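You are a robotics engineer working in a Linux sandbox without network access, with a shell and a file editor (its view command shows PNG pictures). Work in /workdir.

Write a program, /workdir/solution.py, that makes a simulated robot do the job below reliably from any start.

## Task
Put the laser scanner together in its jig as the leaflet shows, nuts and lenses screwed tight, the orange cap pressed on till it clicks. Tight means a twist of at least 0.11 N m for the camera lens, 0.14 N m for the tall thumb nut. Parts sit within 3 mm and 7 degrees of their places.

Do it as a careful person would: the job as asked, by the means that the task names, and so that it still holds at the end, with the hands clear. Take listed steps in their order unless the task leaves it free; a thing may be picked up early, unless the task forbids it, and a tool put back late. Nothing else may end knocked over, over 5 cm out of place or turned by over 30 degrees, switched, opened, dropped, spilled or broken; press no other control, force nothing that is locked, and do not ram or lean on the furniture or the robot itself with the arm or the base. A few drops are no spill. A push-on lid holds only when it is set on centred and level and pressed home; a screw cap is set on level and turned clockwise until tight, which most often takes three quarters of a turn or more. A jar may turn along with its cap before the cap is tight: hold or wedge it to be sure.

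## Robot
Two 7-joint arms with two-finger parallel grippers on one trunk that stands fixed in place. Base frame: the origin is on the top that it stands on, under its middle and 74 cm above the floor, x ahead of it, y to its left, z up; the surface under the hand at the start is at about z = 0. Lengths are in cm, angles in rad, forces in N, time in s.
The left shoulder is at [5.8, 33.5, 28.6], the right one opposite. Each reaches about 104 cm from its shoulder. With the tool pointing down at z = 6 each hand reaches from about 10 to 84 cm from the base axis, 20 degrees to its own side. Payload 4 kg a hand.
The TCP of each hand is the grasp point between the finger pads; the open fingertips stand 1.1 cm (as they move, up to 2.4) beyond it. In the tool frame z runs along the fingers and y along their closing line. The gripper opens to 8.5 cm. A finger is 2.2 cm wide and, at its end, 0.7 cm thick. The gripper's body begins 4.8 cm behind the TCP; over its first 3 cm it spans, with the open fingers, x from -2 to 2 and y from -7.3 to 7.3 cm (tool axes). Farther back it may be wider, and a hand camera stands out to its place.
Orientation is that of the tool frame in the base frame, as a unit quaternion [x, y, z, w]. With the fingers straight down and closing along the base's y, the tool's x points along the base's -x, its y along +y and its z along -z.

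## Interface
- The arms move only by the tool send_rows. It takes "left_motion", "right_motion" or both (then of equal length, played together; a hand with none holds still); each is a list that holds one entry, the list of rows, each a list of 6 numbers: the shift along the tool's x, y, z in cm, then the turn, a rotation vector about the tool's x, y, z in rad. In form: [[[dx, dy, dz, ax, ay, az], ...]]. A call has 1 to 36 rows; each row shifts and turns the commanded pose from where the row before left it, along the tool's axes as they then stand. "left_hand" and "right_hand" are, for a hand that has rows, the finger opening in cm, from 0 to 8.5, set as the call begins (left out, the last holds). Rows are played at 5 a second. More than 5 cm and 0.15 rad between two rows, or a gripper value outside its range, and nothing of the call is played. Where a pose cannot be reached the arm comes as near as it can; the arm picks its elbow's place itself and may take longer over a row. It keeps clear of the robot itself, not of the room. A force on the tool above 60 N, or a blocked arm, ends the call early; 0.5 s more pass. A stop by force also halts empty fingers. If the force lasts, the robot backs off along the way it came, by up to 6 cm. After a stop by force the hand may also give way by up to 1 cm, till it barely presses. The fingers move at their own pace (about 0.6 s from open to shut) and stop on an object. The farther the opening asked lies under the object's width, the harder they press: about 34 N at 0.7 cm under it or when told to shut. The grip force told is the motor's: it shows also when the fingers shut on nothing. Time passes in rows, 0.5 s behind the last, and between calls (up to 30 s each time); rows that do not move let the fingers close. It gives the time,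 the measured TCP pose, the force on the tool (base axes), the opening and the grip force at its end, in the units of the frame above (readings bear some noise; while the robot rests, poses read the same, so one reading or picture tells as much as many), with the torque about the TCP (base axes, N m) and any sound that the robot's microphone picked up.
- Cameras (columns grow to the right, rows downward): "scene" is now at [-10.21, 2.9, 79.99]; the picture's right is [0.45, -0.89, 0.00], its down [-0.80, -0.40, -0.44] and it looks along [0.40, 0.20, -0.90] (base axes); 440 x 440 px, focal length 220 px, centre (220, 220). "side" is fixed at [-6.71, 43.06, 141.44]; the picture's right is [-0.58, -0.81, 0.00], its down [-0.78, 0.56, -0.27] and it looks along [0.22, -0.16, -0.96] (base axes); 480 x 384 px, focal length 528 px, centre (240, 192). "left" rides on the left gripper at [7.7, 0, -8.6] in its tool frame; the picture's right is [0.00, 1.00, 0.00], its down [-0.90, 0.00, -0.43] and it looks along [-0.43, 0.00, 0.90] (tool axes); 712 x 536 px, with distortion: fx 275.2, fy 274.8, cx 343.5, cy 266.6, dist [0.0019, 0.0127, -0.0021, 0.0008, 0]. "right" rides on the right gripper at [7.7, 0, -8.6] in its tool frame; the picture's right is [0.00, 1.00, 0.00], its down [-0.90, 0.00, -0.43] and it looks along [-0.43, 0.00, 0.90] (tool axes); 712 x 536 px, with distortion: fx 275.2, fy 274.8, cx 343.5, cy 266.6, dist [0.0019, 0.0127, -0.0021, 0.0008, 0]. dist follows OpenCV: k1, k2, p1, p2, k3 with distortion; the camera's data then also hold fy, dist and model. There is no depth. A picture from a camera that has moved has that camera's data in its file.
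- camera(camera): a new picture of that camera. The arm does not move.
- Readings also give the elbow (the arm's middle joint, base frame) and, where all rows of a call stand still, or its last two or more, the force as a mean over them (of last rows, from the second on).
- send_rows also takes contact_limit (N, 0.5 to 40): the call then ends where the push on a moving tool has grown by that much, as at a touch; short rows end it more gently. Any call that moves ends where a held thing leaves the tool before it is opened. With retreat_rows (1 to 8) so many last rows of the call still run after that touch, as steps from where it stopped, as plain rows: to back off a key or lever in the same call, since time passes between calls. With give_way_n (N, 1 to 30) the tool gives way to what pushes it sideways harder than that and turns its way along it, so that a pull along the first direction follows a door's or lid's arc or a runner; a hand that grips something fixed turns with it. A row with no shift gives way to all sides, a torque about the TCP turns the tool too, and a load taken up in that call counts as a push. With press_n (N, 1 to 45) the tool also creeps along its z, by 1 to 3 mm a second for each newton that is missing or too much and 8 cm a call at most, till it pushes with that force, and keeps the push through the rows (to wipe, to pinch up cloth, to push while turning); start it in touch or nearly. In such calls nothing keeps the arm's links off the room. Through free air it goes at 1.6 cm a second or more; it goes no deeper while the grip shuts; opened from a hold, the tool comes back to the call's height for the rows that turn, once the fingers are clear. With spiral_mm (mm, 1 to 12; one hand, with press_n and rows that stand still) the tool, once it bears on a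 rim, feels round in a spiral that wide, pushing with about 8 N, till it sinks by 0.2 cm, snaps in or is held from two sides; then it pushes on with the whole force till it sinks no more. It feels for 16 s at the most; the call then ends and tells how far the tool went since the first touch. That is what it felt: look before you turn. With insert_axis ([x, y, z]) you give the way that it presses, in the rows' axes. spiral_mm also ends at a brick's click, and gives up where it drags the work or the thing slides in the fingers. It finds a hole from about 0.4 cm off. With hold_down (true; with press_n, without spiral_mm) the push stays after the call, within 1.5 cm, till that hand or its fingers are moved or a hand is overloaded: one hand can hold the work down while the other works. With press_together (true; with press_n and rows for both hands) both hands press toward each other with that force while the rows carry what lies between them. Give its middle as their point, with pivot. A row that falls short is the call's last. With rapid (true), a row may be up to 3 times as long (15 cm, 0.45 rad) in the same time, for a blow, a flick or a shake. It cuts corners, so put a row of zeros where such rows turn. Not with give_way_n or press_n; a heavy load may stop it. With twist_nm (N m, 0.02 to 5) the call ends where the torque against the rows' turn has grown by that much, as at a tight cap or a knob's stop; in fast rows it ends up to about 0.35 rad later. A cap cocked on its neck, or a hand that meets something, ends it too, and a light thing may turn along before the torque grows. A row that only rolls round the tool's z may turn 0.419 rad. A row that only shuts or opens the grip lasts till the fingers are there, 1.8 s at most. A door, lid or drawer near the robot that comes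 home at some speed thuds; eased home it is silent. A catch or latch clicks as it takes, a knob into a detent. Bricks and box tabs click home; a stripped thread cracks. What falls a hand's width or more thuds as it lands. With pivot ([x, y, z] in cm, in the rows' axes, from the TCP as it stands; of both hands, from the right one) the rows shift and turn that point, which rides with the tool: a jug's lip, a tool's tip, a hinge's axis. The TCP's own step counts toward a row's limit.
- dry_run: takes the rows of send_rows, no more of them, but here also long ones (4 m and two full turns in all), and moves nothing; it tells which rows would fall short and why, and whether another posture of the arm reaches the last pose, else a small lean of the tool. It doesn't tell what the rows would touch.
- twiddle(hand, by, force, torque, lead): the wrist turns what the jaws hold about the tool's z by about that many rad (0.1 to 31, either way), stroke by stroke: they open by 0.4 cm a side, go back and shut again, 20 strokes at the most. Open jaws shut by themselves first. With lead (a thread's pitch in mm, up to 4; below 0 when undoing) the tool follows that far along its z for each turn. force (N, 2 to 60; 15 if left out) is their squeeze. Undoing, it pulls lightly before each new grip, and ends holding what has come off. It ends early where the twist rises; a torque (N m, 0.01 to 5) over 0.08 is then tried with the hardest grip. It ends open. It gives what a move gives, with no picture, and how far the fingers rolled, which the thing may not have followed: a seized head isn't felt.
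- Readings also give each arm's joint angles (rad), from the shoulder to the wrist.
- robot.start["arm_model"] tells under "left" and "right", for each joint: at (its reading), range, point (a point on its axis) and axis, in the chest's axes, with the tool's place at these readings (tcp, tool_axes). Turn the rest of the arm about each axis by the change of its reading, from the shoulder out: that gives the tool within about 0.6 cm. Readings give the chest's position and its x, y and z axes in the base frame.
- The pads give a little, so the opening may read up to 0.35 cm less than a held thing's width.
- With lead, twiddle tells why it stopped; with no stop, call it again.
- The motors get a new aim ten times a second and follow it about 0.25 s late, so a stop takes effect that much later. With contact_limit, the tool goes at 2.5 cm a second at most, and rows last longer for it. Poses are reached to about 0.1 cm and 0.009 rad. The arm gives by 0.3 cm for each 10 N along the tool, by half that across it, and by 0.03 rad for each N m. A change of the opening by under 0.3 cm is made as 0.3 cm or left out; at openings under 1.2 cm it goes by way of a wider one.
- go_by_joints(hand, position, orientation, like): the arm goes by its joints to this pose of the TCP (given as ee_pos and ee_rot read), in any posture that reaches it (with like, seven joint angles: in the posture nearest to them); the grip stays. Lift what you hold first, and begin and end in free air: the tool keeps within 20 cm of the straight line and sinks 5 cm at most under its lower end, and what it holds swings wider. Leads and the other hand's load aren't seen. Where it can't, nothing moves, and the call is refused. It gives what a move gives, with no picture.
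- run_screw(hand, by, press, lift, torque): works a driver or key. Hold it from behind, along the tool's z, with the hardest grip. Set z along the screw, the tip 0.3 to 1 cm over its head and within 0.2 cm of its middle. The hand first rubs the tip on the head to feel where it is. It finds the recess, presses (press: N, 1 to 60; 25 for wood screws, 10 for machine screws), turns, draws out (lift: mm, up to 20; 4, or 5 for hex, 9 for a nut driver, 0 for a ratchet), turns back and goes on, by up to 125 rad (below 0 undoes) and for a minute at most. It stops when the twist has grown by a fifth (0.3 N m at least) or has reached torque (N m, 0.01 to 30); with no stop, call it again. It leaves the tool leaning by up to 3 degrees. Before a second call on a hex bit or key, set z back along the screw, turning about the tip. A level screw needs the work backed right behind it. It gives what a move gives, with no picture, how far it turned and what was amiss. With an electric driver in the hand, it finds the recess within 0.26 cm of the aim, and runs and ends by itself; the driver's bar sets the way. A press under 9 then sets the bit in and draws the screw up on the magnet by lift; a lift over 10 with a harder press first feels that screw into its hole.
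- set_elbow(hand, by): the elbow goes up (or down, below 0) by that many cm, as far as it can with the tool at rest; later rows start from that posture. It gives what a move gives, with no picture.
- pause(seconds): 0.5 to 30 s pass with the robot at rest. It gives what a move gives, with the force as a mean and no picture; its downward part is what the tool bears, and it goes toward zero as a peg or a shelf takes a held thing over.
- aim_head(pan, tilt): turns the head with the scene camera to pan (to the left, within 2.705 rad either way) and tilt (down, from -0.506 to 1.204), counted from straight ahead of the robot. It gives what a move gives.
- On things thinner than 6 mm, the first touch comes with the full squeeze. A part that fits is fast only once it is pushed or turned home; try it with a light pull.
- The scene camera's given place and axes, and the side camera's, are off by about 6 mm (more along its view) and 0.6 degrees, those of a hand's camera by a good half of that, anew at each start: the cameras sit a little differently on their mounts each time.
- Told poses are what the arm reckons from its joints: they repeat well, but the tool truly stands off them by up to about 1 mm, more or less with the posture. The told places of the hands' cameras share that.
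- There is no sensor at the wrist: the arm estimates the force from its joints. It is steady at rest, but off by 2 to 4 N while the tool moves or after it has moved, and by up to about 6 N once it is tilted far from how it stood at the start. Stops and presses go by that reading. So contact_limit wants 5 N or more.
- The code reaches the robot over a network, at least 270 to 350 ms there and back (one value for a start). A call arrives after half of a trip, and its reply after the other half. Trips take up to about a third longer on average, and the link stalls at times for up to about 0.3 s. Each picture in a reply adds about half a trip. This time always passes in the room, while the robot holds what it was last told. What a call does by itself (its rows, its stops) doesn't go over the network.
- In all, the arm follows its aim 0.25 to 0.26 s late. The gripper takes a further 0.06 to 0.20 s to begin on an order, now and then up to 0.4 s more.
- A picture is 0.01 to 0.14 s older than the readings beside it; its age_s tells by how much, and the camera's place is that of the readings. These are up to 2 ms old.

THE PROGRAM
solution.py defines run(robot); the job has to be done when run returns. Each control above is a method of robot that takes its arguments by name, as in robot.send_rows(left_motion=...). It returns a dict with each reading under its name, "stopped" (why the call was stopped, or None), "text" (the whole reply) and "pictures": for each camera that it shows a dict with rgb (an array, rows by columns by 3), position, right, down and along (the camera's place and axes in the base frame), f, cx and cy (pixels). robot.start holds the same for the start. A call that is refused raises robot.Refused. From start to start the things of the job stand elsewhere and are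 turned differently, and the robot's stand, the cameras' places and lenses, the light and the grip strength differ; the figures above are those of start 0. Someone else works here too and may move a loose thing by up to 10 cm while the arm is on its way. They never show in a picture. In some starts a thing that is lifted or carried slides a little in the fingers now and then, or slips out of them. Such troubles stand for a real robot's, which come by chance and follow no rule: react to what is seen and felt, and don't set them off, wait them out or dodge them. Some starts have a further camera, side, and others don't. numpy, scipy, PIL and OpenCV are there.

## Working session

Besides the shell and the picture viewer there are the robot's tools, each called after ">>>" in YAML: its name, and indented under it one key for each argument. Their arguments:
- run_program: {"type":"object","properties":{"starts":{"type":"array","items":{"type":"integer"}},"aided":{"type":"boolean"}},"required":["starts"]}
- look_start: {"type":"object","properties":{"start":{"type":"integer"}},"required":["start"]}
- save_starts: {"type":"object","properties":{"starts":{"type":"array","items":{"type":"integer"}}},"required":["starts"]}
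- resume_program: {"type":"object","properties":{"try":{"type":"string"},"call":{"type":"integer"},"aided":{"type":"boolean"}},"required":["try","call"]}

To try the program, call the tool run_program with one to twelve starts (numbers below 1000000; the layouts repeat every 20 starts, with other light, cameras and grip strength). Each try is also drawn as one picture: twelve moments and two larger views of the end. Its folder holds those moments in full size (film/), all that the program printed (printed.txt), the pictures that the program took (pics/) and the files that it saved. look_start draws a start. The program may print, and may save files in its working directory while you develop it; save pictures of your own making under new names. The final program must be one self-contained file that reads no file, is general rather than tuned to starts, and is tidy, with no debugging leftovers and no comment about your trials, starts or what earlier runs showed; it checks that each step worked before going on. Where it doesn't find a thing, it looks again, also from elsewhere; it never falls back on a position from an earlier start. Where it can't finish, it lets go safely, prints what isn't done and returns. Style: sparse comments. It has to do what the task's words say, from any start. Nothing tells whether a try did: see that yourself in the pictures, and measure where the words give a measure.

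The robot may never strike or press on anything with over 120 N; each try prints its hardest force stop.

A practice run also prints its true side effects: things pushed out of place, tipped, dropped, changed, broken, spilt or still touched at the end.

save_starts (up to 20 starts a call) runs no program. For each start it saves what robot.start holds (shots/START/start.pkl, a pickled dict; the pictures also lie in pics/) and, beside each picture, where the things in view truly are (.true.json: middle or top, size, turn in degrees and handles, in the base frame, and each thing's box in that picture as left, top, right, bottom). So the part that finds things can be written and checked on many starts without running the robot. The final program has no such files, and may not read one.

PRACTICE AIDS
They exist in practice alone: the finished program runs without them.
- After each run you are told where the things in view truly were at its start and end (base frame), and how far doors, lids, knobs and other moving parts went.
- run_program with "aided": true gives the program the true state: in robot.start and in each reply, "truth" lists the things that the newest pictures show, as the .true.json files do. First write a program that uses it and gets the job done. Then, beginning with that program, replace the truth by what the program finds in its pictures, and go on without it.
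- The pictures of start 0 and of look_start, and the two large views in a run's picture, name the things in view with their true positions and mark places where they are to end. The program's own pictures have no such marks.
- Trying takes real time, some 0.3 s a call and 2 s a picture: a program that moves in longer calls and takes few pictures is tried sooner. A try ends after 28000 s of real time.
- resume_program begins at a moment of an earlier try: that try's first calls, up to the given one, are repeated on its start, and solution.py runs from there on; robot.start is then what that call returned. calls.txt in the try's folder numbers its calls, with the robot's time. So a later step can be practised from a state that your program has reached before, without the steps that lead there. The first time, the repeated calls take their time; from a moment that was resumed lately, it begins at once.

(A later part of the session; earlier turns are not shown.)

```bash
cd /workdir && cat src/h_job.py
```

```text
# ---------------------------------------------------------------- the job

# In the leaflet's order. Places are in the shell's frame from its underside; entry is how far a part goes in.
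Step = namedtuple("Step", "name x y foot entry host")
STEPS = [
    Step("shell", 0, 0, 0, 0.9, "jig"), Step("card", 0, CARD_Y, 0.35, 0.9, "shell"), Step("battery", 0, BATTERY_Y, 0.35, 0.9, "shell"),
    Step("laser", 0, 0, 0.4, 1.0, "shell"), *[Step("camera", CAMERA_X * a, 0, 0.4, 0.95, "shell") for a in BOTH],
    Step("cover", 0, 0, 1.4, 2.0, "shell"), *[Step("nut", STUD_X * a, 0, 3.6, 1.4, "shell") for a in BOTH],
    *[Step("ring", CAMERA_X * a, 0, 3.6, 1.0, "camera") for a in BOTH], Step("cap", 0, 0, 3.7, 0.9, "laser"),
    *[Step("lens", CAMERA_X * a, 0, 3.9, 0.7, "camera") for a in BOTH]]
UNDERSIDE = 1.5
SEARCH_ORDER = [("shell", "cover"), ("card", "battery"), ("laser", "ring", "cap"), ("lens", "camera", "nut")]
CLOSE_EYES = [(2, -9, 18), (2, 9, 18), (12, 0, 17)]
SNUG = np.array([0.12, 0.12, 0.04, 0.015, 0.015, 0.02])


def within(place, radius):
    return lambda places: norm((places - place)[:, :2]) < radius


class Job(Planner):
    def __init__(self, robot):
        super().__init__([Arm(robot, side) for side in SIDES])
        self.robot, self.duds = robot, []

    # ---- getting about

    def travel(self, arm, stance, opening=None):
        if not self.other(arm).is_parked:
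            self.park(self.other(arm))
        arm.is_parked = False
        self.fly(arm, stance, opening)

    def fly(self, arm, stance, opening=None):
        if opening is not None and abs(arm.width - opening) > 0.25:
            arm.set_jaws(opening)
        above, *swings = self.route(arm, stance)
        if gap(above.tool, arm.aim)[0] > 0.1:
            arm.move(nudge(above.tool, arm.error))
        for tool, q in swings:
            arm.swing(q, tool)
        if gap(arm.aim, stance.tool)[0] > 0.1:
            arm.move(stance.tool)

    def park(self, arm):
        self.fly(arm, arm.parking)
        arm.is_parked = True

    def backed(self, arm, stance, motion):
        """The stance after a straight move from it."""
        tool = shift(*motion) @ stance.tool
        return Stance(tool, follow(arm.side, stance.q, line(stance.tool, tool))[-1])

    # ---- looking

    def view(self, picture, arm=None):
        view = View(picture) if arm is None else View(picture, arm.mount, arm.width)
        hide_rod(view, MAST * [[1], [0.8]], 6)
        for each in self.arms:
            each.hide(view, each is arm)
        return view

    def picture(self, arm, masked=True):
        view = self.view(self.robot.camera(camera=arm.side)["pictures"][arm.side], arm)
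        arm.error = np.r_[(view.carrier - arm.aim)[:3, 3], rotvec(view.carrier @ inv(arm.aim))]
        return self.room.mask(view) if masked else view

    def look(self, aim, eyes, arm=None, yaw=None, masked=True):
        """Pictures of the aim from these places around it, by this arm if it can."""
        options = []
        for each in sorted(self.arms, key=lambda each: (each is not arm, each.is_parked)):
            cost, stances = self.vantage(each, aim, eyes, yaw)
            options.append((cost + 1.5 * len(options), len(options), each, stances))
            if cost < 2.5:
                break
        cost, _, arm, stances = min(options)
        views = []
        for stance in stances if np.isfinite(cost) else ():
            self.travel(arm, stance, 8.5)
            views.append(self.picture(arm, masked))
        return views

    def sweep(self, masked=True, again=False):
        """Pictures from along the table, each half by its own arm."""
        room, views = self.room, []
        ys = np.linspace(room.right + 18, room.left - 16, 9) + again * RNG.uniform(-4, 4)
        for arm in sorted(self.arms, key=lambda arm: arm.is_parked):
            sign = SIDES[arm.side]
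            for i, y in enumerate(sorted((y for y in ys if (y - 12) * sign > 0), key=lambda y: -y * sign)):
                x = (room.far - 8) / 2 + (RNG.uniform(-12, 12) if again else 7 * (-1) ** i)
                yaw = RNG.uniform(PI / 2, 3 * PI / 2) if again else PI + sign * PI / 2
                try:
                    views += self.look(np.array([x, y, 0]), [(6, 0, 30)], arm, yaw, masked)
                except Setback:
                    continue
        return views

    def on_table(self, places):
        x, y, _ = places.T
        return (x > 0) & (x < self.room.far - 1) & (y > self.room.right) & (y < self.room.left)

    def missing(self):
        return [step.name for step in STEPS[len(self.placed):]]

    def recognise(self, views, groups, names, hints=()):
        for group in groups:
            wanted = [name for name in names if name in group]
            for _ in range(2):
                found = find(wanted, views, self.things() + self.duds, self.on_table, hints) if wanted else []
                for thing in found:
                    (self.loose if thing.kind.leans else self.fixed).append(thing)
                    wanted.remove(thing.kind.name)
                if not found:
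                    break

    def survey(self):
        hints, views = self.loose, self.sweep(again=True)
        self.loose = []
        self.recognise(views, SEARCH_ORDER, self.missing(), hints)

    def prepare(self):
        """Learn the room, calibrate the hand cameras on the jig, and find all things."""
        views = [self.view(self.robot.start["pictures"]["scene"])]
        for pan in (-0.35, 0.55):
            self.robot.aim_head(pan=pan, tilt=1.0)
            views.append(self.view(self.robot.camera(camera="scene")["pictures"]["scene"]))
        self.room = Room(views)
        self.settle()
        for arm in sorted(self.arms, key=lambda arm: norm(arm.parking.q - arm.q)):
            self.park(arm)
        survey = self.sweep(masked=False)
        self.room = Room(views + survey)
        self.settle()
        survey = list(map(self.room.mask, survey))
        for _ in range(3):
            self.recognise(survey, [("jig",)], ["jig"])
            if self.fixed:
                break
            survey = self.sweep(again=True)
        else:
            raise Setback("the jig is nowhere to be seen")
        jig = self.fixed[0]
        for arm in sorted(self.arms, key=lambda arm: arm.is_parked):
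            x, y, _ = shoulder(arm.side) - jig.place
            for turned in (-1.6, 0, 1.6):
                survey += self.look(jig.place, [(7, 0, 24)], arm, np.arctan2(y, x) + turned * SIDES[arm.side])
        calibrate(jig, [view for view in survey if norm(view.camera[:3, 3] - jig.place) < 42], [arm.mount for arm in self.arms])
        boards = ("optics board", "casing board")
        self.recognise(survey, [SEARCH_ORDER[0], boards, *SEARCH_ORDER[1:]], [*boards, *self.missing()])

    def settle(self):
        for arm in self.arms:
            arm.parking = self.parking(arm)
            hand = hand_balls(8.5)
            arm.parked = np.r_[column(limbs(arm.side, arm.parking.q), 5.0), column(apply(arm.parking.tool, hand[:, :3]), hand[:, 3])]

    def inspect(self, views, place, radius, names):
        """Find anew the loose things around a place, and those named."""
        near = [thing for thing in self.loose if within(place, radius)(thing.place[None])[0]]
        self.loose = [thing for thing in self.loose if thing not in near]
        names = [thing.kind.name for thing in near] + [name for name in names if all(thing.kind.name != name for thing in near)]
        found = find(names, views, self.things() + self.duds, within(place, radius + 1), near, 0.25) if views else []
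        self.loose += found
        return found

    def locate(self, name, seat):
        """A loose thing of this name, seen from close by."""
        for _ in range(5):
            guess = max((thing for thing in self.loose if thing.kind.name == name), key=lambda thing: thing.merit, default=None)
            if guess is None:
                self.survey()
                continue
            move = self.plan(guess, seat) if guess.merit else None
            views = self.look(guess.place, CLOSE_EYES, move and move.arm)
            rivals = [rival for rival in SEARCH_ORDER[-1] if name in SEARCH_ORDER[-1] and rival in self.missing()]
            found = [thing for thing in self.inspect(views, guess.place, 4.0, rivals) if thing.kind.name == name]
            if found:
                return min(found, key=lambda thing: norm(thing.place - guess.place))
            if views:
                self.loose += find([name], views, self.things() + self.duds, within(guess.place, 18))
        raise Setback(f"no {name} is to be found")

    def align(self, views, others=()):
        """Fit the jig and what is in it to the views. Returns by how much it seems too high."""
        body = [self.fixed[0], *self.placed]
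        motion, (borne, length) = refine(body, views, others, np.array([0.2, 0.2, 0.1, 1e-4, 1e-4, 0.01]), (0.3, 0.12, 0.07))
        if borne < 0.2 * length:
            raise Setback("the jig is not where it was")
        for thing in body:
            thing.T = raised(motion, -motion[2, 3]) @ thing.T
        return motion[2, 3]

    def seat(self, step):
        """Where a part belongs, going by what it goes on or in."""
        frame = (self.placed or self.fixed)[0].T
        seat = flat(*frame[:2, 3], UNDERSIDE, yaw_of(frame)) @ shift(step.x, step.y, step.foot + SHAPES[step.name].height / 2)
        for host in self.placed[1:]:
            if host.kind.name == step.host and norm((host.T - seat)[:2, 3]) < 1:
                seat[:2, 3] = (seat + host.T)[:2, 3] / 2
        return seat

    # ---- handling

    def pick(self, thing, move):
        arm, grip, kind = move.arm, move.grip, thing.kind
        self.travel(arm, self.backed(arm, move.pick, -STANDOFF * move.pick.tool[:3, 2]), min(grip.width + move.play, 8.5))
        seen = Judge(kind, [self.picture(arm)], self.things(thing)).fit(thing.T, SNUG, (0.2, 0.08))
        if seen.merit < 0.12:
            raise Setback(f"the {kind.name} is no longer there")
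        tool = seen.T @ inv(thing.T) @ move.pick.tool
        arm.move(tool @ shift(z=-4))
        if not arm.move(tool, 0.5, touch=8) and gap(arm.pose, tool)[0] > 0.3:
            arm.move(tool @ shift(z=-STANDOFF))
            raise Setback(f"something is in the way of the {kind.name}")
        hold = inv(arm.pose) @ tool @ inv(move.hold)
        arm.set_jaws(0)
        if not -0.45 < arm.width - grip.width < 0.3:
            self.let_go(arm, grip.width + move.play)
            raise Setback(f"the fingers missed the {kind.name}")
        self.loose.remove(thing)
        arm.held, arm.grip = Thing(kind, hold), grip
        arm.move(raised(arm.pose, 1.8), 0.6)

    def let_go(self, arm, opening):
        arm.held = None
        arm.set_jaws(opening)
        arm.move(arm.pose @ shift(z=-STANDOFF), 1.5)

    def lower(self, arm, target, entry):
        """Come down on the target till it is felt. Returns how far above it the tool stopped."""
        arm.move(raised(target, entry + 0.3), 1.0)
        for _ in range(2):
            if arm.move(raised(target, -0.5), 0.16, touch=5) or (arm.pose - target)[2, 3] < 0.25:
                break
        return (arm.pose - target)[2, 3]

    def set_down(self, arm, stance):
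        self.travel(arm, self.backed(arm, stance, [0, 0, 4]))
        self.lower(arm, stance.tool, 1.2)
        self.loose.append(Thing(arm.held.kind, FLAT.rested(arm.held.kind, (stance.tool @ arm.held.T)[None])[0]))
        self.let_go(arm, arm.grip.width + 1.4)

    def put_aside(self, arm):
        """Set what is held down in the open, as near upright as it goes."""
        relief = Relief(self.things())
        for face in sorted((face for face, _, _ in arm.grip.rests), key=tilt_of):
            _, stance = self.spot(arm, arm.grip, inv(arm.held.T), face, arm.pose[:3, 3], relief, [arm])
            if stance:
                return self.set_down(arm, stance)
        raise Setback(f"there is no place for the {arm.held.kind.name}")

    def sight_held(self, arm, view):
        """Find how the part sits between the pads."""
        kind, tool = arm.held.kind, arm.pose
        judge = Judge(kind, [view], [], resting=False)
        firm = judge.fit(tool @ arm.held.T, np.array([0.08, 0.04, 0.06, 0.005, 0.025, 0.005]), (0.2, 0.08), tool[:3, :3])
        arm.held.T = inv(tool) @ firm.T
        return firm

    def insert(self, arm, step):
        """Put the held part in its seat, or on the start of its thread."""
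        grip, stop = arm.grip, THREADS[step.name].length if step.name in THREADS else 0
        turns = grip.turns[grip.turns[:, 2, 2] > 0]
        (cost, stances), = self.reaches([arm], grip, inv(arm.held.T)[None], self.seat(step) @ turns, grip.width + RELEASE,
                                        Relief(self.things()))
        if not np.isfinite(cost).any():
            raise Setback(f"the {step.name} can't be put in as it is held")
        number = cost.argmin()
        target = stances.tool[0, number]
        self.travel(arm, self.backed(arm, Stance(target, stances.q[0, number]), [0, 0, step.entry + 3]))
        for _ in range(3):
            arm.move(raised(target, step.entry + 1.3), 1.0)
            view = self.picture(arm)
            held = self.sight_held(arm, view)
            arm.error[2] -= self.align([view], [held])
            target = self.seat(step) @ turns[number] @ inv(arm.held.T)
            start, arm.heard = raised(target, stop), ""
            self.lower(arm, start, step.entry - stop)
            for options in {}, {"spiral_mm": 4}:
                arm.press(13 if step.name == "cap" else 8, **options)
                if (arm.pose - start)[2, 3] < min(0.35, (step.entry - stop) / 2 + 0.03):
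                    return target
            arm.move(raised(arm.pose, 1.0), 0.5)
        raise Setback(f"the {step.name} won't go in")

    def screw(self, arm, step):
        """Turn the part down its thread till it stops twice running at the torque."""
        thread, axis, turned, stops = THREADS[step.name], arm.pose @ arm.held.T, 0.0, 0
        tips = self.seat(step)[2, 3] - SHAPES[step.name].height / 2 + thread.tips + 0.1
        arm.held, whole = None, 2 * PI * thread.length / thread.pitch
        while stops < 2:
            if turned > 1.5 * whole + 8:
                raise Setback(f"the {step.name} doesn't draw tight")
            reply = arm.call("twiddle", hand=arm.side, by=13 if turned else 3, force=15, torque=thread.torque, lead=10 * thread.pitch)
            turned += max(reply["fingers rolled"], 0.5)
            if "hold nothing" in arm.stopped:
                raise Setback(f"the {step.name} has come off")
            stops = (stops if reply["fingers rolled"] < 0.8 else 0) + 1 if "torque asked" in arm.stopped else 0
            height = tips + thread.length * max(1 - turned / whole, 0) + fingertip(arm.grip.width)
            arm.move(flat(*axis[:2, 3], height, yaw_of(arm.pose) + PI) @ DOWN, 0.5, touch=10)

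    def click(self, arm, step):
        """Push on the cap's top with shut fingers, unless it has clicked already."""
        for force in (18, 28):
            if not arm.heard:
                top = self.seat(step)[:3, 3] + [0, 0, SHAPES[step.name].height / 2 + fingertip(0)]
                arm.set_jaws(0)
                self.lower(arm, pose(arm.pose[:3, :3], top), 1.0)
                arm.press(force)
                arm.move(raised(arm.pose, 5))

    def review(self, arm, step):
        """Look whether the part is in its place, and note where everything in the jig has settled."""
        seat, kind = self.seat(step), KINDS[step.name]
        views = self.look(seat[:3, 3], CLOSE_EYES, arm)
        self.align(views, [Thing(kind, seat)])
        judge = Judge(kind, views, self.things())
        thing = judge.fit(self.seat(step))
        distance, angle = kind.gap(thing.T, self.seat(step))
        if thing.merit < 0.15 or distance > 0.3 or angle > 0.12:
            self.loose.append(Thing(kind, thing.T, 0))
            raise Setback(f"the {step.name} is not in its place")
        self.placed.append(Thing(kind, self.seat(step)))
        for thing in self.placed:
            if thing is self.placed[-1] or thing.kind.name in ("shell", "camera", "laser"):
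                thing.T = refine([thing], views, self.things(thing), SNUG * [1, 1, 0.1, 0.01, 0.01, 0.5], (0.2, 0.08))[0] @ thing.T

    def attempt(self, step):
        """One move with the step's part. Tells whether that was the last."""
        thing = self.locate(step.name, self.seat(step))
        move = self.plan(thing, self.seat(step))
        if move is None:
            raise Setback(f"the {step.name} can't be got at")
        arm = move.arm
        self.pick(thing, move)
        if move.outcome:
            self.set_down(arm, move.outcome)
            return False
        self.insert(arm, step)
        try:
            if step.name in THREADS:
                self.screw(arm, step)
        finally:
            self.let_go(arm, arm.grip.width + RELEASE)
        if step.name == "cap":
            self.click(arm, step)
        self.review(arm, step)
        return True

    def recover(self, setback):
        for arm in self.arms:
            if arm.held and isinstance(setback, Slip):
                self.loose.append(Thing(arm.held.kind, pose(p=arm.pose[:3, 3] * [1, 1, 0] + UP), 0))
                arm.held = None
            if arm.held:
                self.put_aside(arm)

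    def assemble(self):
        for step in STEPS[len(self.placed):]:
            for tries in range(10, -1, -1):
                try:
                    if self.attempt(step):
                        break
                except Setback as setback:
                    if not tries:
                        raise
                    self.recover(setback)
            else:
                raise Setback(f"the {step.name} won't stand upright")


def run(robot):
    job = Job(robot)
    try:
        job.prepare()
        job.assemble()
    except Setback as setback:
        print(f"Not done: {', '.join(job.missing())}; {setback}.")
    for arm in job.arms:
        if not arm.is_parked:
            job.park(arm)
```

```bash
cd /workdir && cat src/g_plan.py
```

```text
# ---------------------------------------------------------------- planning

class Grip:
    """The tool poses, in a kind's frame, at which the pads close on a patch of two opposite sides."""

    def __init__(self, name, width, span, z0, z1, azimuth=0.0):
        self.kind, self.width, self.axes = KINDS[name], width, turn("z", azimuth)
        leans = np.arange(-180, 180, 7.5) if self.kind.faces[0] < 1 else np.arange(-45, 46, 7.5)
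        lean, across, depth = grid(np.radians(leans), np.arange(-3, 4) * 0.28, np.arange(-0.3, 1.5, 0.13))
        tip, middle = fingertip(width), self.axes @ shift(z=(z0 + z1 - self.kind.shape.height) / 2)
        tools = middle @ turn("y", lean) @ DOWN @ shift(across, 0, depth - tip)

        def on_pad(points):
            x, _, z = np.moveaxis(spread(inv(tools), points), -1, 0)
            return x, z, np.minimum(1.1 - np.abs(x), tip - z)

        u, v = grid(np.linspace(-span, span, 7 if span else 1), np.linspace(z0 - z1, z1 - z0, 17) / 2)
        x, z, bite = on_pad(apply(middle, np.c_[u, 0 * u, v]))
        extent = np.hypot(*[np.maximum(np.where(bite > 0.1, a, -9).max(1) - np.where(bite > 0.1, a, 9).min(1), 0) for a in (x, z)])
        wider = self.kind.hull[np.abs(self.kind.hull @ self.axes[:3, 1]) > width / 2 + 0.1]
        good = (extent > 0.45) & (bite.max(1) > 0.3) & (on_pad(wider)[2] < -0.2).all(1)
        self.tools, self.lean, self.across = tools[good], lean[good], across[good]
        self.cost = 0.6 / extent[good] + 0.3 / bite.max(1)[good] + 0.15 * np.abs(self.across)
        self.tips = self.tools[:, 2, 3] - tip + self.kind.shape.height / 2
        self.turns = self.kind.alikes if self.kind.spin else turn("z", np.arange(24) * PI / 12)

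    def rests(self):
        """The faces that the kind can be set down on with the jaws level, with the holds that allow it and their costs."""
        found = []
        for T in self.axes @ turn("y", np.arange(4) * PI / 2) @ inv(self.axes):
            face = raised(T, -apply(T, self.kind.skin[:, :3])[:, 2].min())
            tools = face @ self.tools
            cost = self.cost + 3 * self.overhang(tools) + tilt_of(tools @ DOWN) ** 2 + tilt_of(face)
            cost += finger_cost(raised(tools, np.minimum(self.overhang(tools), 0.55)), self.width, self.width + 1.4, FLAT)
            if face[2, 3] < 2.6:
                found.append((face, self.tools[np.isfinite(cost)], cost[np.isfinite(cost)]))
        return found

    def overhang(self, tools):
        """By how much these tool poses have to be raised for the fingertips to clear the table."""
        return np.maximum(0.15 - spread(tools, hand_points(self.width + 1.4)[0])[..., 2].min(-1), 0)


def rank(T):
    """0 for upright, 1 for lying and 2 for upside down."""
    return round(tilt_of(T) / (PI / 2))


GRIPS = [
    Grip("shell", 5.8, 1.6, 0, 1.33), Grip("shell", 5.8, 1.6, 0, 1.33, PI), Grip("cover", 5.8, 1.6, 0, 2.2),
    Grip("card", 0.3, 1.6, 0.8, 2.5), Grip("card", 7.6, 0.15, 0, 2.5, PI / 2),
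    Grip("battery", 1.0, 1.6, 0.4, 2.5), Grip("battery", 7.0, 0.5, 0, 2.5, PI / 2),
    Grip("laser", 1.22, 0, 2.55, 4.2), Grip("laser", 1.8, 0, 0, 2.55), Grip("camera", 3.0, 1.5, 0, 2.55),
    Grip("nut", 2.2, 0, 1.15, 2.3), Grip("ring", 4.2, 0, 0, 0.9), Grip("cap", 2.1, 0, 0, 1.4), Grip("lens", 2.8, 0, 0.82, 3.3)]

# Thread length and pitch, the torque to ask for, and how high over the part's foot the fingers sweep clear.
Thread = namedtuple("Thread", "length pitch torque tips")
THREADS = {"nut": Thread(0.7, 0.1, 0.28, 1.25), "lens": Thread(0.35, 0.125, 0.24, 2.1)}

Move = namedtuple("Move", "cost arm grip hold pick play outcome")
Stance = namedtuple("Stance", "tool q")
RELEASE, STANDOFF = 0.8, 6.0
FLAT = Relief([])


def finger_cost(tools, width, opening, relief):
    """The cost of how near the gripper comes to the things; infinite where it would touch them."""
    cost, index = np.full(len(tools), np.inf), np.flatnonzero(tools[:, 2, 2] < -0.5)
    (shut, _), (wide, body) = hand_points(width), hand_points(min(opening, 8.5))
    fingers = np.r_[shut, wide]
    for points, margin, least in ((shut[shut[:, 2] > fingertip(width) - 0.01], 0.2, 0.09), (fingers, 0.2, 0.09), (body, 0.6, 0.5)):
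        if len(index):
            over = np.concatenate([relief.over(spread(part, points), margin).min(-1)
                                   for part in np.array_split(tools[index], len(index) // 500 + 1)])
            cost[index] = np.where(over > least, 0.06 / np.clip(over, 0.01, 0.4) if points is not body else
                                   cost[index] + 0.5 / np.clip(over, 0.01, 2), np.inf)
            index = index[over > least]
    for margin in (0.4, 0.8) if len(index) else ():
        cost[index] += 0.35 * (relief.over(spread(tools[index], fingers[::3]), margin).min(-1) < 0.05)
    return cost


class Planner:
    """Works out postures, ways and grasps among the things that are known."""

    def __init__(self, arms):
        self.arms, self.room, self.fixed, self.placed, self.loose = arms, None, [], [], []

    def things(self, *without):
        return [thing for thing in self.fixed + self.placed + self.loose if thing not in without]

    def other(self, arm):
        return next(other for other in self.arms if other is not arm)

    def clearance(self, arm, q, tools, hand, obstacles):
        """How far postures, with the hand's balls, keep from the room, the table, the pillars and the obstacles."""
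        points = np.concatenate([limbs(arm.side, q), apply(tools, hand[:, :3])], 1)
        count = points.shape[1] - len(hand)
        distance = np.minimum(self.room.distance(points), to_segment(points, PILLARS[self.other(arm).side]) - 5)
        distance[:, 6:] = np.minimum(distance[:, 6:], to_segment(points[:, 6:], PILLARS[arm.side]) - 6)
        distance[:, :count] = np.minimum(distance[:, :count], points[:, :count, 2] - 3)
        for *centre, radius in obstacles:
            distance = np.minimum(distance, norm(points - centre) - radius - 2)
        return (distance - np.r_[np.full(count, 4.8), hand[:, 3]]).min(1)

    def postures(self, arm, tools, width, obstacles=None):
        """For each row of tool poses the best postures of one swivel, and their cost. The other arm counts as parked."""
        obstacles = self.other(arm).parked if obstacles is None else obstacles
        best, cost = np.zeros(tools.shape[:2] + (7,)), np.full(len(tools), np.inf)
        for swivel in (0, 0.35, -0.35, 0.7, -0.7):
            index = np.flatnonzero(cost > 0.6 + abs(swivel))
            q = inverse(arm.side, tools[index], swivel)
            good = (slack(q) > 0).all(1) & (np.ptp(q, axis=1).max(-1) < 1.5)
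            index, q = index[good], q[good]
            if len(index):
                free = self.clearance(arm, q.reshape(-1, 7), tools[index].reshape(-1, 4, 4), hand_balls(width), obstacles).reshape(len(q), -1)
                new = (1.2 * abs(swivel) + 2 * np.maximum(0.3 - slack(q), 0) + 0.05 * q[..., 6] ** 2 + 0.25 * np.maximum(5 - free, 0)
                       + 3 * np.maximum(0.3 - np.abs(q[..., 5]), 0) * np.abs(q[..., 4]) + np.where(free > 0.8, 0, np.inf)).max(1)
                better = new < cost[index]
                best[index[better]], cost[index[better]] = q[better], new[better]
        return best, cost

    def accesses(self, arm, tools, width):
        """Postures and costs for tool poses that are also to be left backwards and upwards."""
        q, cost = self.postures(arm, np.stack([tools, tools @ shift(z=-STANDOFF), raised(tools, STANDOFF / 2),
                                               raised(tools, STANDOFF + 1)], 1), width)
        return q[:, 0], cost

    def route(self, arm, goal):
        """Straight up, over by the joints, straight down. Returns the stances from the first top to the last."""
        relief, obstacles, hand = Relief(self.things()), self.other(arm).balls(), hand_balls(arm.width)
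        points = np.concatenate(hand_points(round(arm.width, 1)))[::3]
        if arm.held:
            load = apply(arm.held.T, arm.held.kind.hull)
            points, hand = np.r_[points, load], np.r_[hand, column(load[::8], 0.5)]

        def margins(q, tools):
            return self.clearance(arm, q, tools, hand, obstacles), relief.over(spread(tools, points), 1.6).min(-1), slack(q)

        nodes, lifts = [], []
        for tool, q in Stance(arm.aim, arm.q), goal:
            tools = raised(tool, np.arange(0, 25, 1.5))
            q = np.r_[[q], follow(arm.side, q, tools[1:])]
            room, over, ease = margins(q, tools)
            safe = np.cumprod((room > min(0.5, room[0] - 0.2)) & (ease > min(-0.04, ease[0] - 0.02))) * (over > 2.3)
            index = np.flatnonzero(safe)[::2]
            nodes += map(Stance, tools[index], q[index])
            lifts.append(index * 1.5)
        starts, ends = np.arange(len(lifts[0])), len(lifts[0]) + np.arange(len(lifts[1]))
        verdicts = {}
        for scatter in (0, 0.25, 0.5, 0.9) if len(starts) and len(ends) else ():
            if scatter:
                a, b = (np.array([nodes[i].q for i in RNG.choice(group, 300)]) for group in (starts, ends))
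                q = a + (b - a) * RNG.uniform(-0.5, 1.5, (300, 1)).clip(0, 1) + RNG.normal(0, scatter, (300, 7)) * [1, 0.5, 1, 1, 1, 1, 1]
                tools = forward(arm.side, q)[7]
                room, over, ease = margins(q, tools)
                good = (room > 2.5) & (over > 3) & (ease > 0.05) & (tools[:, 2, 2] < -0.3)
                nodes += list(map(Stance, tools[good], q[good]))[:50]
            q = np.array([node.q for node in nodes])
            graph = np.zeros((len(q) + 2,) * 2)
            graph[2:, 2:] = 1 + 3 * np.abs(q[:, None] - q).max(-1) + norm(q[:, None] - q)
            graph[0, 2 + starts], graph[2 + ends, 1] = 0.1 + 0.15 * lifts[0], 0.1 + 0.15 * lifts[1]
            for _ in range(120):
                for (i, j), free in verdicts.items():
                    graph[2 + i, 2 + j] *= free
                before, way = dijkstra(graph, indices=0, return_predecessors=True)[1], []
                while before[way[0] + 2 if way else 1] > 0:
                    way.insert(0, before[way[0] + 2 if way else 1] - 2)
                for i, j in set(zip(way, way[1:])) - set(verdicts):
                    path = np.linspace(q[i], q[j], 4 + int(15 * np.abs(q[j] - q[i]).max()))
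                    room, over, _ = margins(path, forward(arm.side, path)[7])
                    verdicts[i, j] = over.min() > 2 and room.min() > min(2, room[0] - 0.2, room[-1] - 0.2)
                if not way:
                    break
                if all(verdicts[leg] for leg in zip(way, way[1:])):
                    legs = np.concatenate([np.linspace(q[i], q[j], int(np.abs(q[j] - q[i])[:6].max() / 1.2) + 2)[1:]
                                           for i, j in zip(way, way[1:])])[:-1]
                    return [nodes[way[0]], *map(Stance, forward(arm.side, legs)[7], legs), nodes[way[-1]]]
        raise Setback(f"there is no free way for the {arm.side} arm")

    def parking(self, arm):
        """A stance at the arm's own side of the table."""
        x, y, z, yaw = grid([14, 22, 30, 36], np.arange(36, 70, 4), [22, 28], PI + np.arange(-3, 4) * 0.5)
        tools = flat(x, y * SIDES[arm.side], z, yaw) @ DOWN
        q, cost = self.postures(arm, tools[:, None], 8.5, [])
        best = (cost - 0.06 * np.minimum(y, 56) + 0.01 * x).argmin()
        return Stance(tools[best], q[best, 0])

    def vantage(self, arm, aim, eyes, yaw=None):
        """The cost and the stances of one tool orientation that put the camera at these places around the aim."""
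        yaws, pitch, roll, scale = grid(np.arange(16) * PI / 8, [0, 0.3, -0.3, 0.55, -0.55], [0, 0.3, -0.3, 0.55, -0.55], [1, 1.3])
        R = (turn("z", yaws) @ DOWN @ turn("y", pitch) @ turn("x", roll))[:, None, :3, :3]
        offsets = scale[:, None, None] * np.multiply(eyes, [1, 1, -1]) - MOUNT[:3, 3]
        tools = pose(R, aim + (R @ offsets[..., None])[..., 0])
        q, cost = self.postures(arm, tools, 8.5)
        over = Relief(self.things()).over(spread(tools.reshape(-1, 4, 4), np.concatenate(hand_points(8.5))[::4]), 1.6)
        cost[(over.reshape(len(R), -1).min(1) < 2.5) | (tools[..., 2, 3].min(1) < 8.5)] = np.inf
        cost += 0.25 * np.abs(q[:, 0] - arm.q).max(1) + 1.5 * np.hypot(pitch, roll) + 4 * (scale - 1) + RNG.uniform(0, 0.15, len(R))
        best = (cost + (0 if yaw is None else 2 * np.abs(wrap(yaws - yaw)))).argmin()
        return cost[best], list(map(Stance, tools[best], q[best]))

    def reaches(self, arms, grip, holds, frames, opening, relief):
        """For each arm the costs and postures of the holds (rows) on a thing in each of the frames (columns)."""
        tools = frames @ holds[:, None]
        fingers = finger_cost(tools.reshape(-1, 4, 4), grip.width, opening, relief).reshape(tools.shape[:2])
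        leans = np.unique(holds[:, :3, 2].round(3) + 0, axis=0, return_inverse=True)[1].ravel()
        rows, columns = np.nonzero(np.isfinite(fingers))
        _, sample, group = np.unique(leans[rows] * len(frames) + columns, return_index=True, return_inverse=True)
        for arm in arms:
            q, cost = np.zeros(fingers.shape + (7,)), fingers.copy()
            postures, strain = self.accesses(arm, tools[rows[sample], columns[sample]], opening)
            q[rows, columns] = postures[group]
            cost[rows, columns] += (strain + RNG.uniform(0, 0.1, len(strain)))[group]
            yield cost, Stance(tools, q)

    def seatings(self, kind, seat):
        """For each grip and arm the holds with which the kind can be put in its seat, and their costs."""
        relief, found = Relief(self.fixed + self.placed), []
        for grip in (grip for grip in GRIPS if grip.kind is kind):
            fit = np.abs(grip.lean) < 0.55
            if kind.name in (*THREADS, "cap"):
                fit = (grip.lean == 0) & (grip.across == 0) & (grip.tips > (THREADS[kind.name].tips if kind.name in THREADS else 0.4))
            holds, cost = grip.tools[fit], (grip.cost + 2 * np.abs(grip.lean) + 0.5 * np.abs(grip.across) + 1.5 * (grip.width > 6))[fit]
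            frames = seat @ grip.turns[grip.turns[:, 2, 2] > 0][::1 if kind.spin else 2]
            for arm, (strain, _) in zip(self.arms, self.reaches(self.arms, grip, holds, frames, grip.width + RELEASE, relief)):
                total = cost + strain.min(1)
                if np.isfinite(total).any():
                    found.append((grip, [arm], holds[np.isfinite(total)], total[np.isfinite(total)]))
        return found

    def picks(self, thing, grip, arms, holds, costs, play, relief):
        """For each arm and lean the best move that picks the thing up with one of the holds."""
        frames, moves = thing.T @ grip.turns, {}
        if not thing.kind.spin:
            frames = thing.T @ turn("z", np.arctan2(thing.T[2, 1], thing.T[2, 0])) @ grip.turns
            frames = frames[np.abs(frames[:, 2, 1]) < 0.3]
        for arm, (strain, picks) in zip(arms, self.reaches(arms, grip, holds, frames, grip.width + play, relief)):
            total = costs[:, None] + strain + tilt_of(picks.tool @ DOWN) ** 2 + np.abs(frames[:, 2, 1])
            total += 0.6 * (frames[:, :3, 2] @ thing.T[:3, 2] < 0) + 0.3 * arm.is_parked
            for row in np.argsort(total.min(1))[:np.isfinite(total).any(1).sum()]:
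                best = row, total[row].argmin()
                moves.setdefault((arm, *holds[row, :3, 2].round(3)),
                                 Move(total[best], arm, grip, holds[row], Stance(picks.tool[best], picks.q[best]), play, None))
        return list(moves.values())

    def spot(self, arm, grip, hold, face, start, relief, takers):
        """The cost and stance of the best place in the open to set a thing down, within the takers' reach."""
        room, count = self.room, 2500
        goals = flat(RNG.uniform(10, room.far - 20, count), RNG.uniform(room.right + 9, room.left - 12, count), 0,
                     RNG.uniform(-PI, PI, count)) @ face
        hull = spread(goals, grip.kind.hull[::3]) * [1, 1, 0]
        crowding = sum(relief.over(hull, margin).min(-1) < -0.05 for margin in (1.6, 3.0, 5.0))
        ranges = [norm((goals[:, :3, 3] - shoulder(taker.side))[:, :2]) for taker in takers]
        cost = (0.7 * crowding + 0.015 * norm(goals[:, :3, 3] - start) + 0.15 * np.abs(np.clip(goals[:, 0, 3], 24, room.far - 32) - goals[:, 0, 3])
                + 0.15 * np.maximum(np.abs(np.array(ranges) - 52) - 10, 0).min(0))
        index = np.argsort(cost)
        index = index[((crowding < 3) & room.is_bare(hull).all(-1))[index]][:250]
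        tools = raised(goals[index] @ hold, grip.overhang((face @ hold)[None])[0])
        q, strain = self.accesses(arm, tools, grip.width + 1.4)
        cost = cost[index] + strain + finger_cost(tools, grip.width, grip.width + 1.4, relief)
        if not np.isfinite(cost).any():
            return np.inf, None
        return cost.min(), Stance(tools[cost.argmin()], q[cost.argmin()])

    def detours(self, thing, relief, play, takers, worst):
        """Moves that set the thing down in the open, on a face of that rank or better."""
        moves = []
        for grip in (grip for grip in GRIPS if grip.kind is thing.kind):
            for face, holds, costs in grip.rests:
                if rank(face) <= min(worst, rank(thing.T)):
                    moves += [(move, face) for move in self.picks(thing, grip, self.arms, holds, costs, play, relief)]
        for move, face in sorted(moves, key=lambda pair: pair[0].cost)[:6]:
            _, stance = self.spot(move.arm, move.grip, move.hold, face, thing.place, relief, takers)
            if stance:
                yield move._replace(outcome=stance)

    def plan(self, thing, seat):
        """The first move on the way to the seat: straight there, or by way of the table."""
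        relief, seatings = Relief(self.things(thing)), self.seatings(thing.kind, seat)
        takers = [arms[0] for _, arms, _, _ in seatings]

        def first(thing, stops, play):
            if not stops:
                moves = [move for way in seatings for move in self.picks(thing, *way, play, relief)]
                return min(moves, key=lambda move: move.cost, default=None)
            for move in self.detours(thing, relief, play, takers, stops - 1):
                if first(Thing(thing.kind, FLAT.rested(thing.kind, (move.outcome.tool @ inv(move.hold))[None])[0]), stops - 1, 1.4):
                    return move

        for stops, play in ((0, 1.4), (0, 0.8), (1, 1.4), (1, 0.8), (2, 1.4), (2, 0.8), (3, 0.8)) if seatings else ():
            move = first(thing, stops, play)
            if move:
                return move
```

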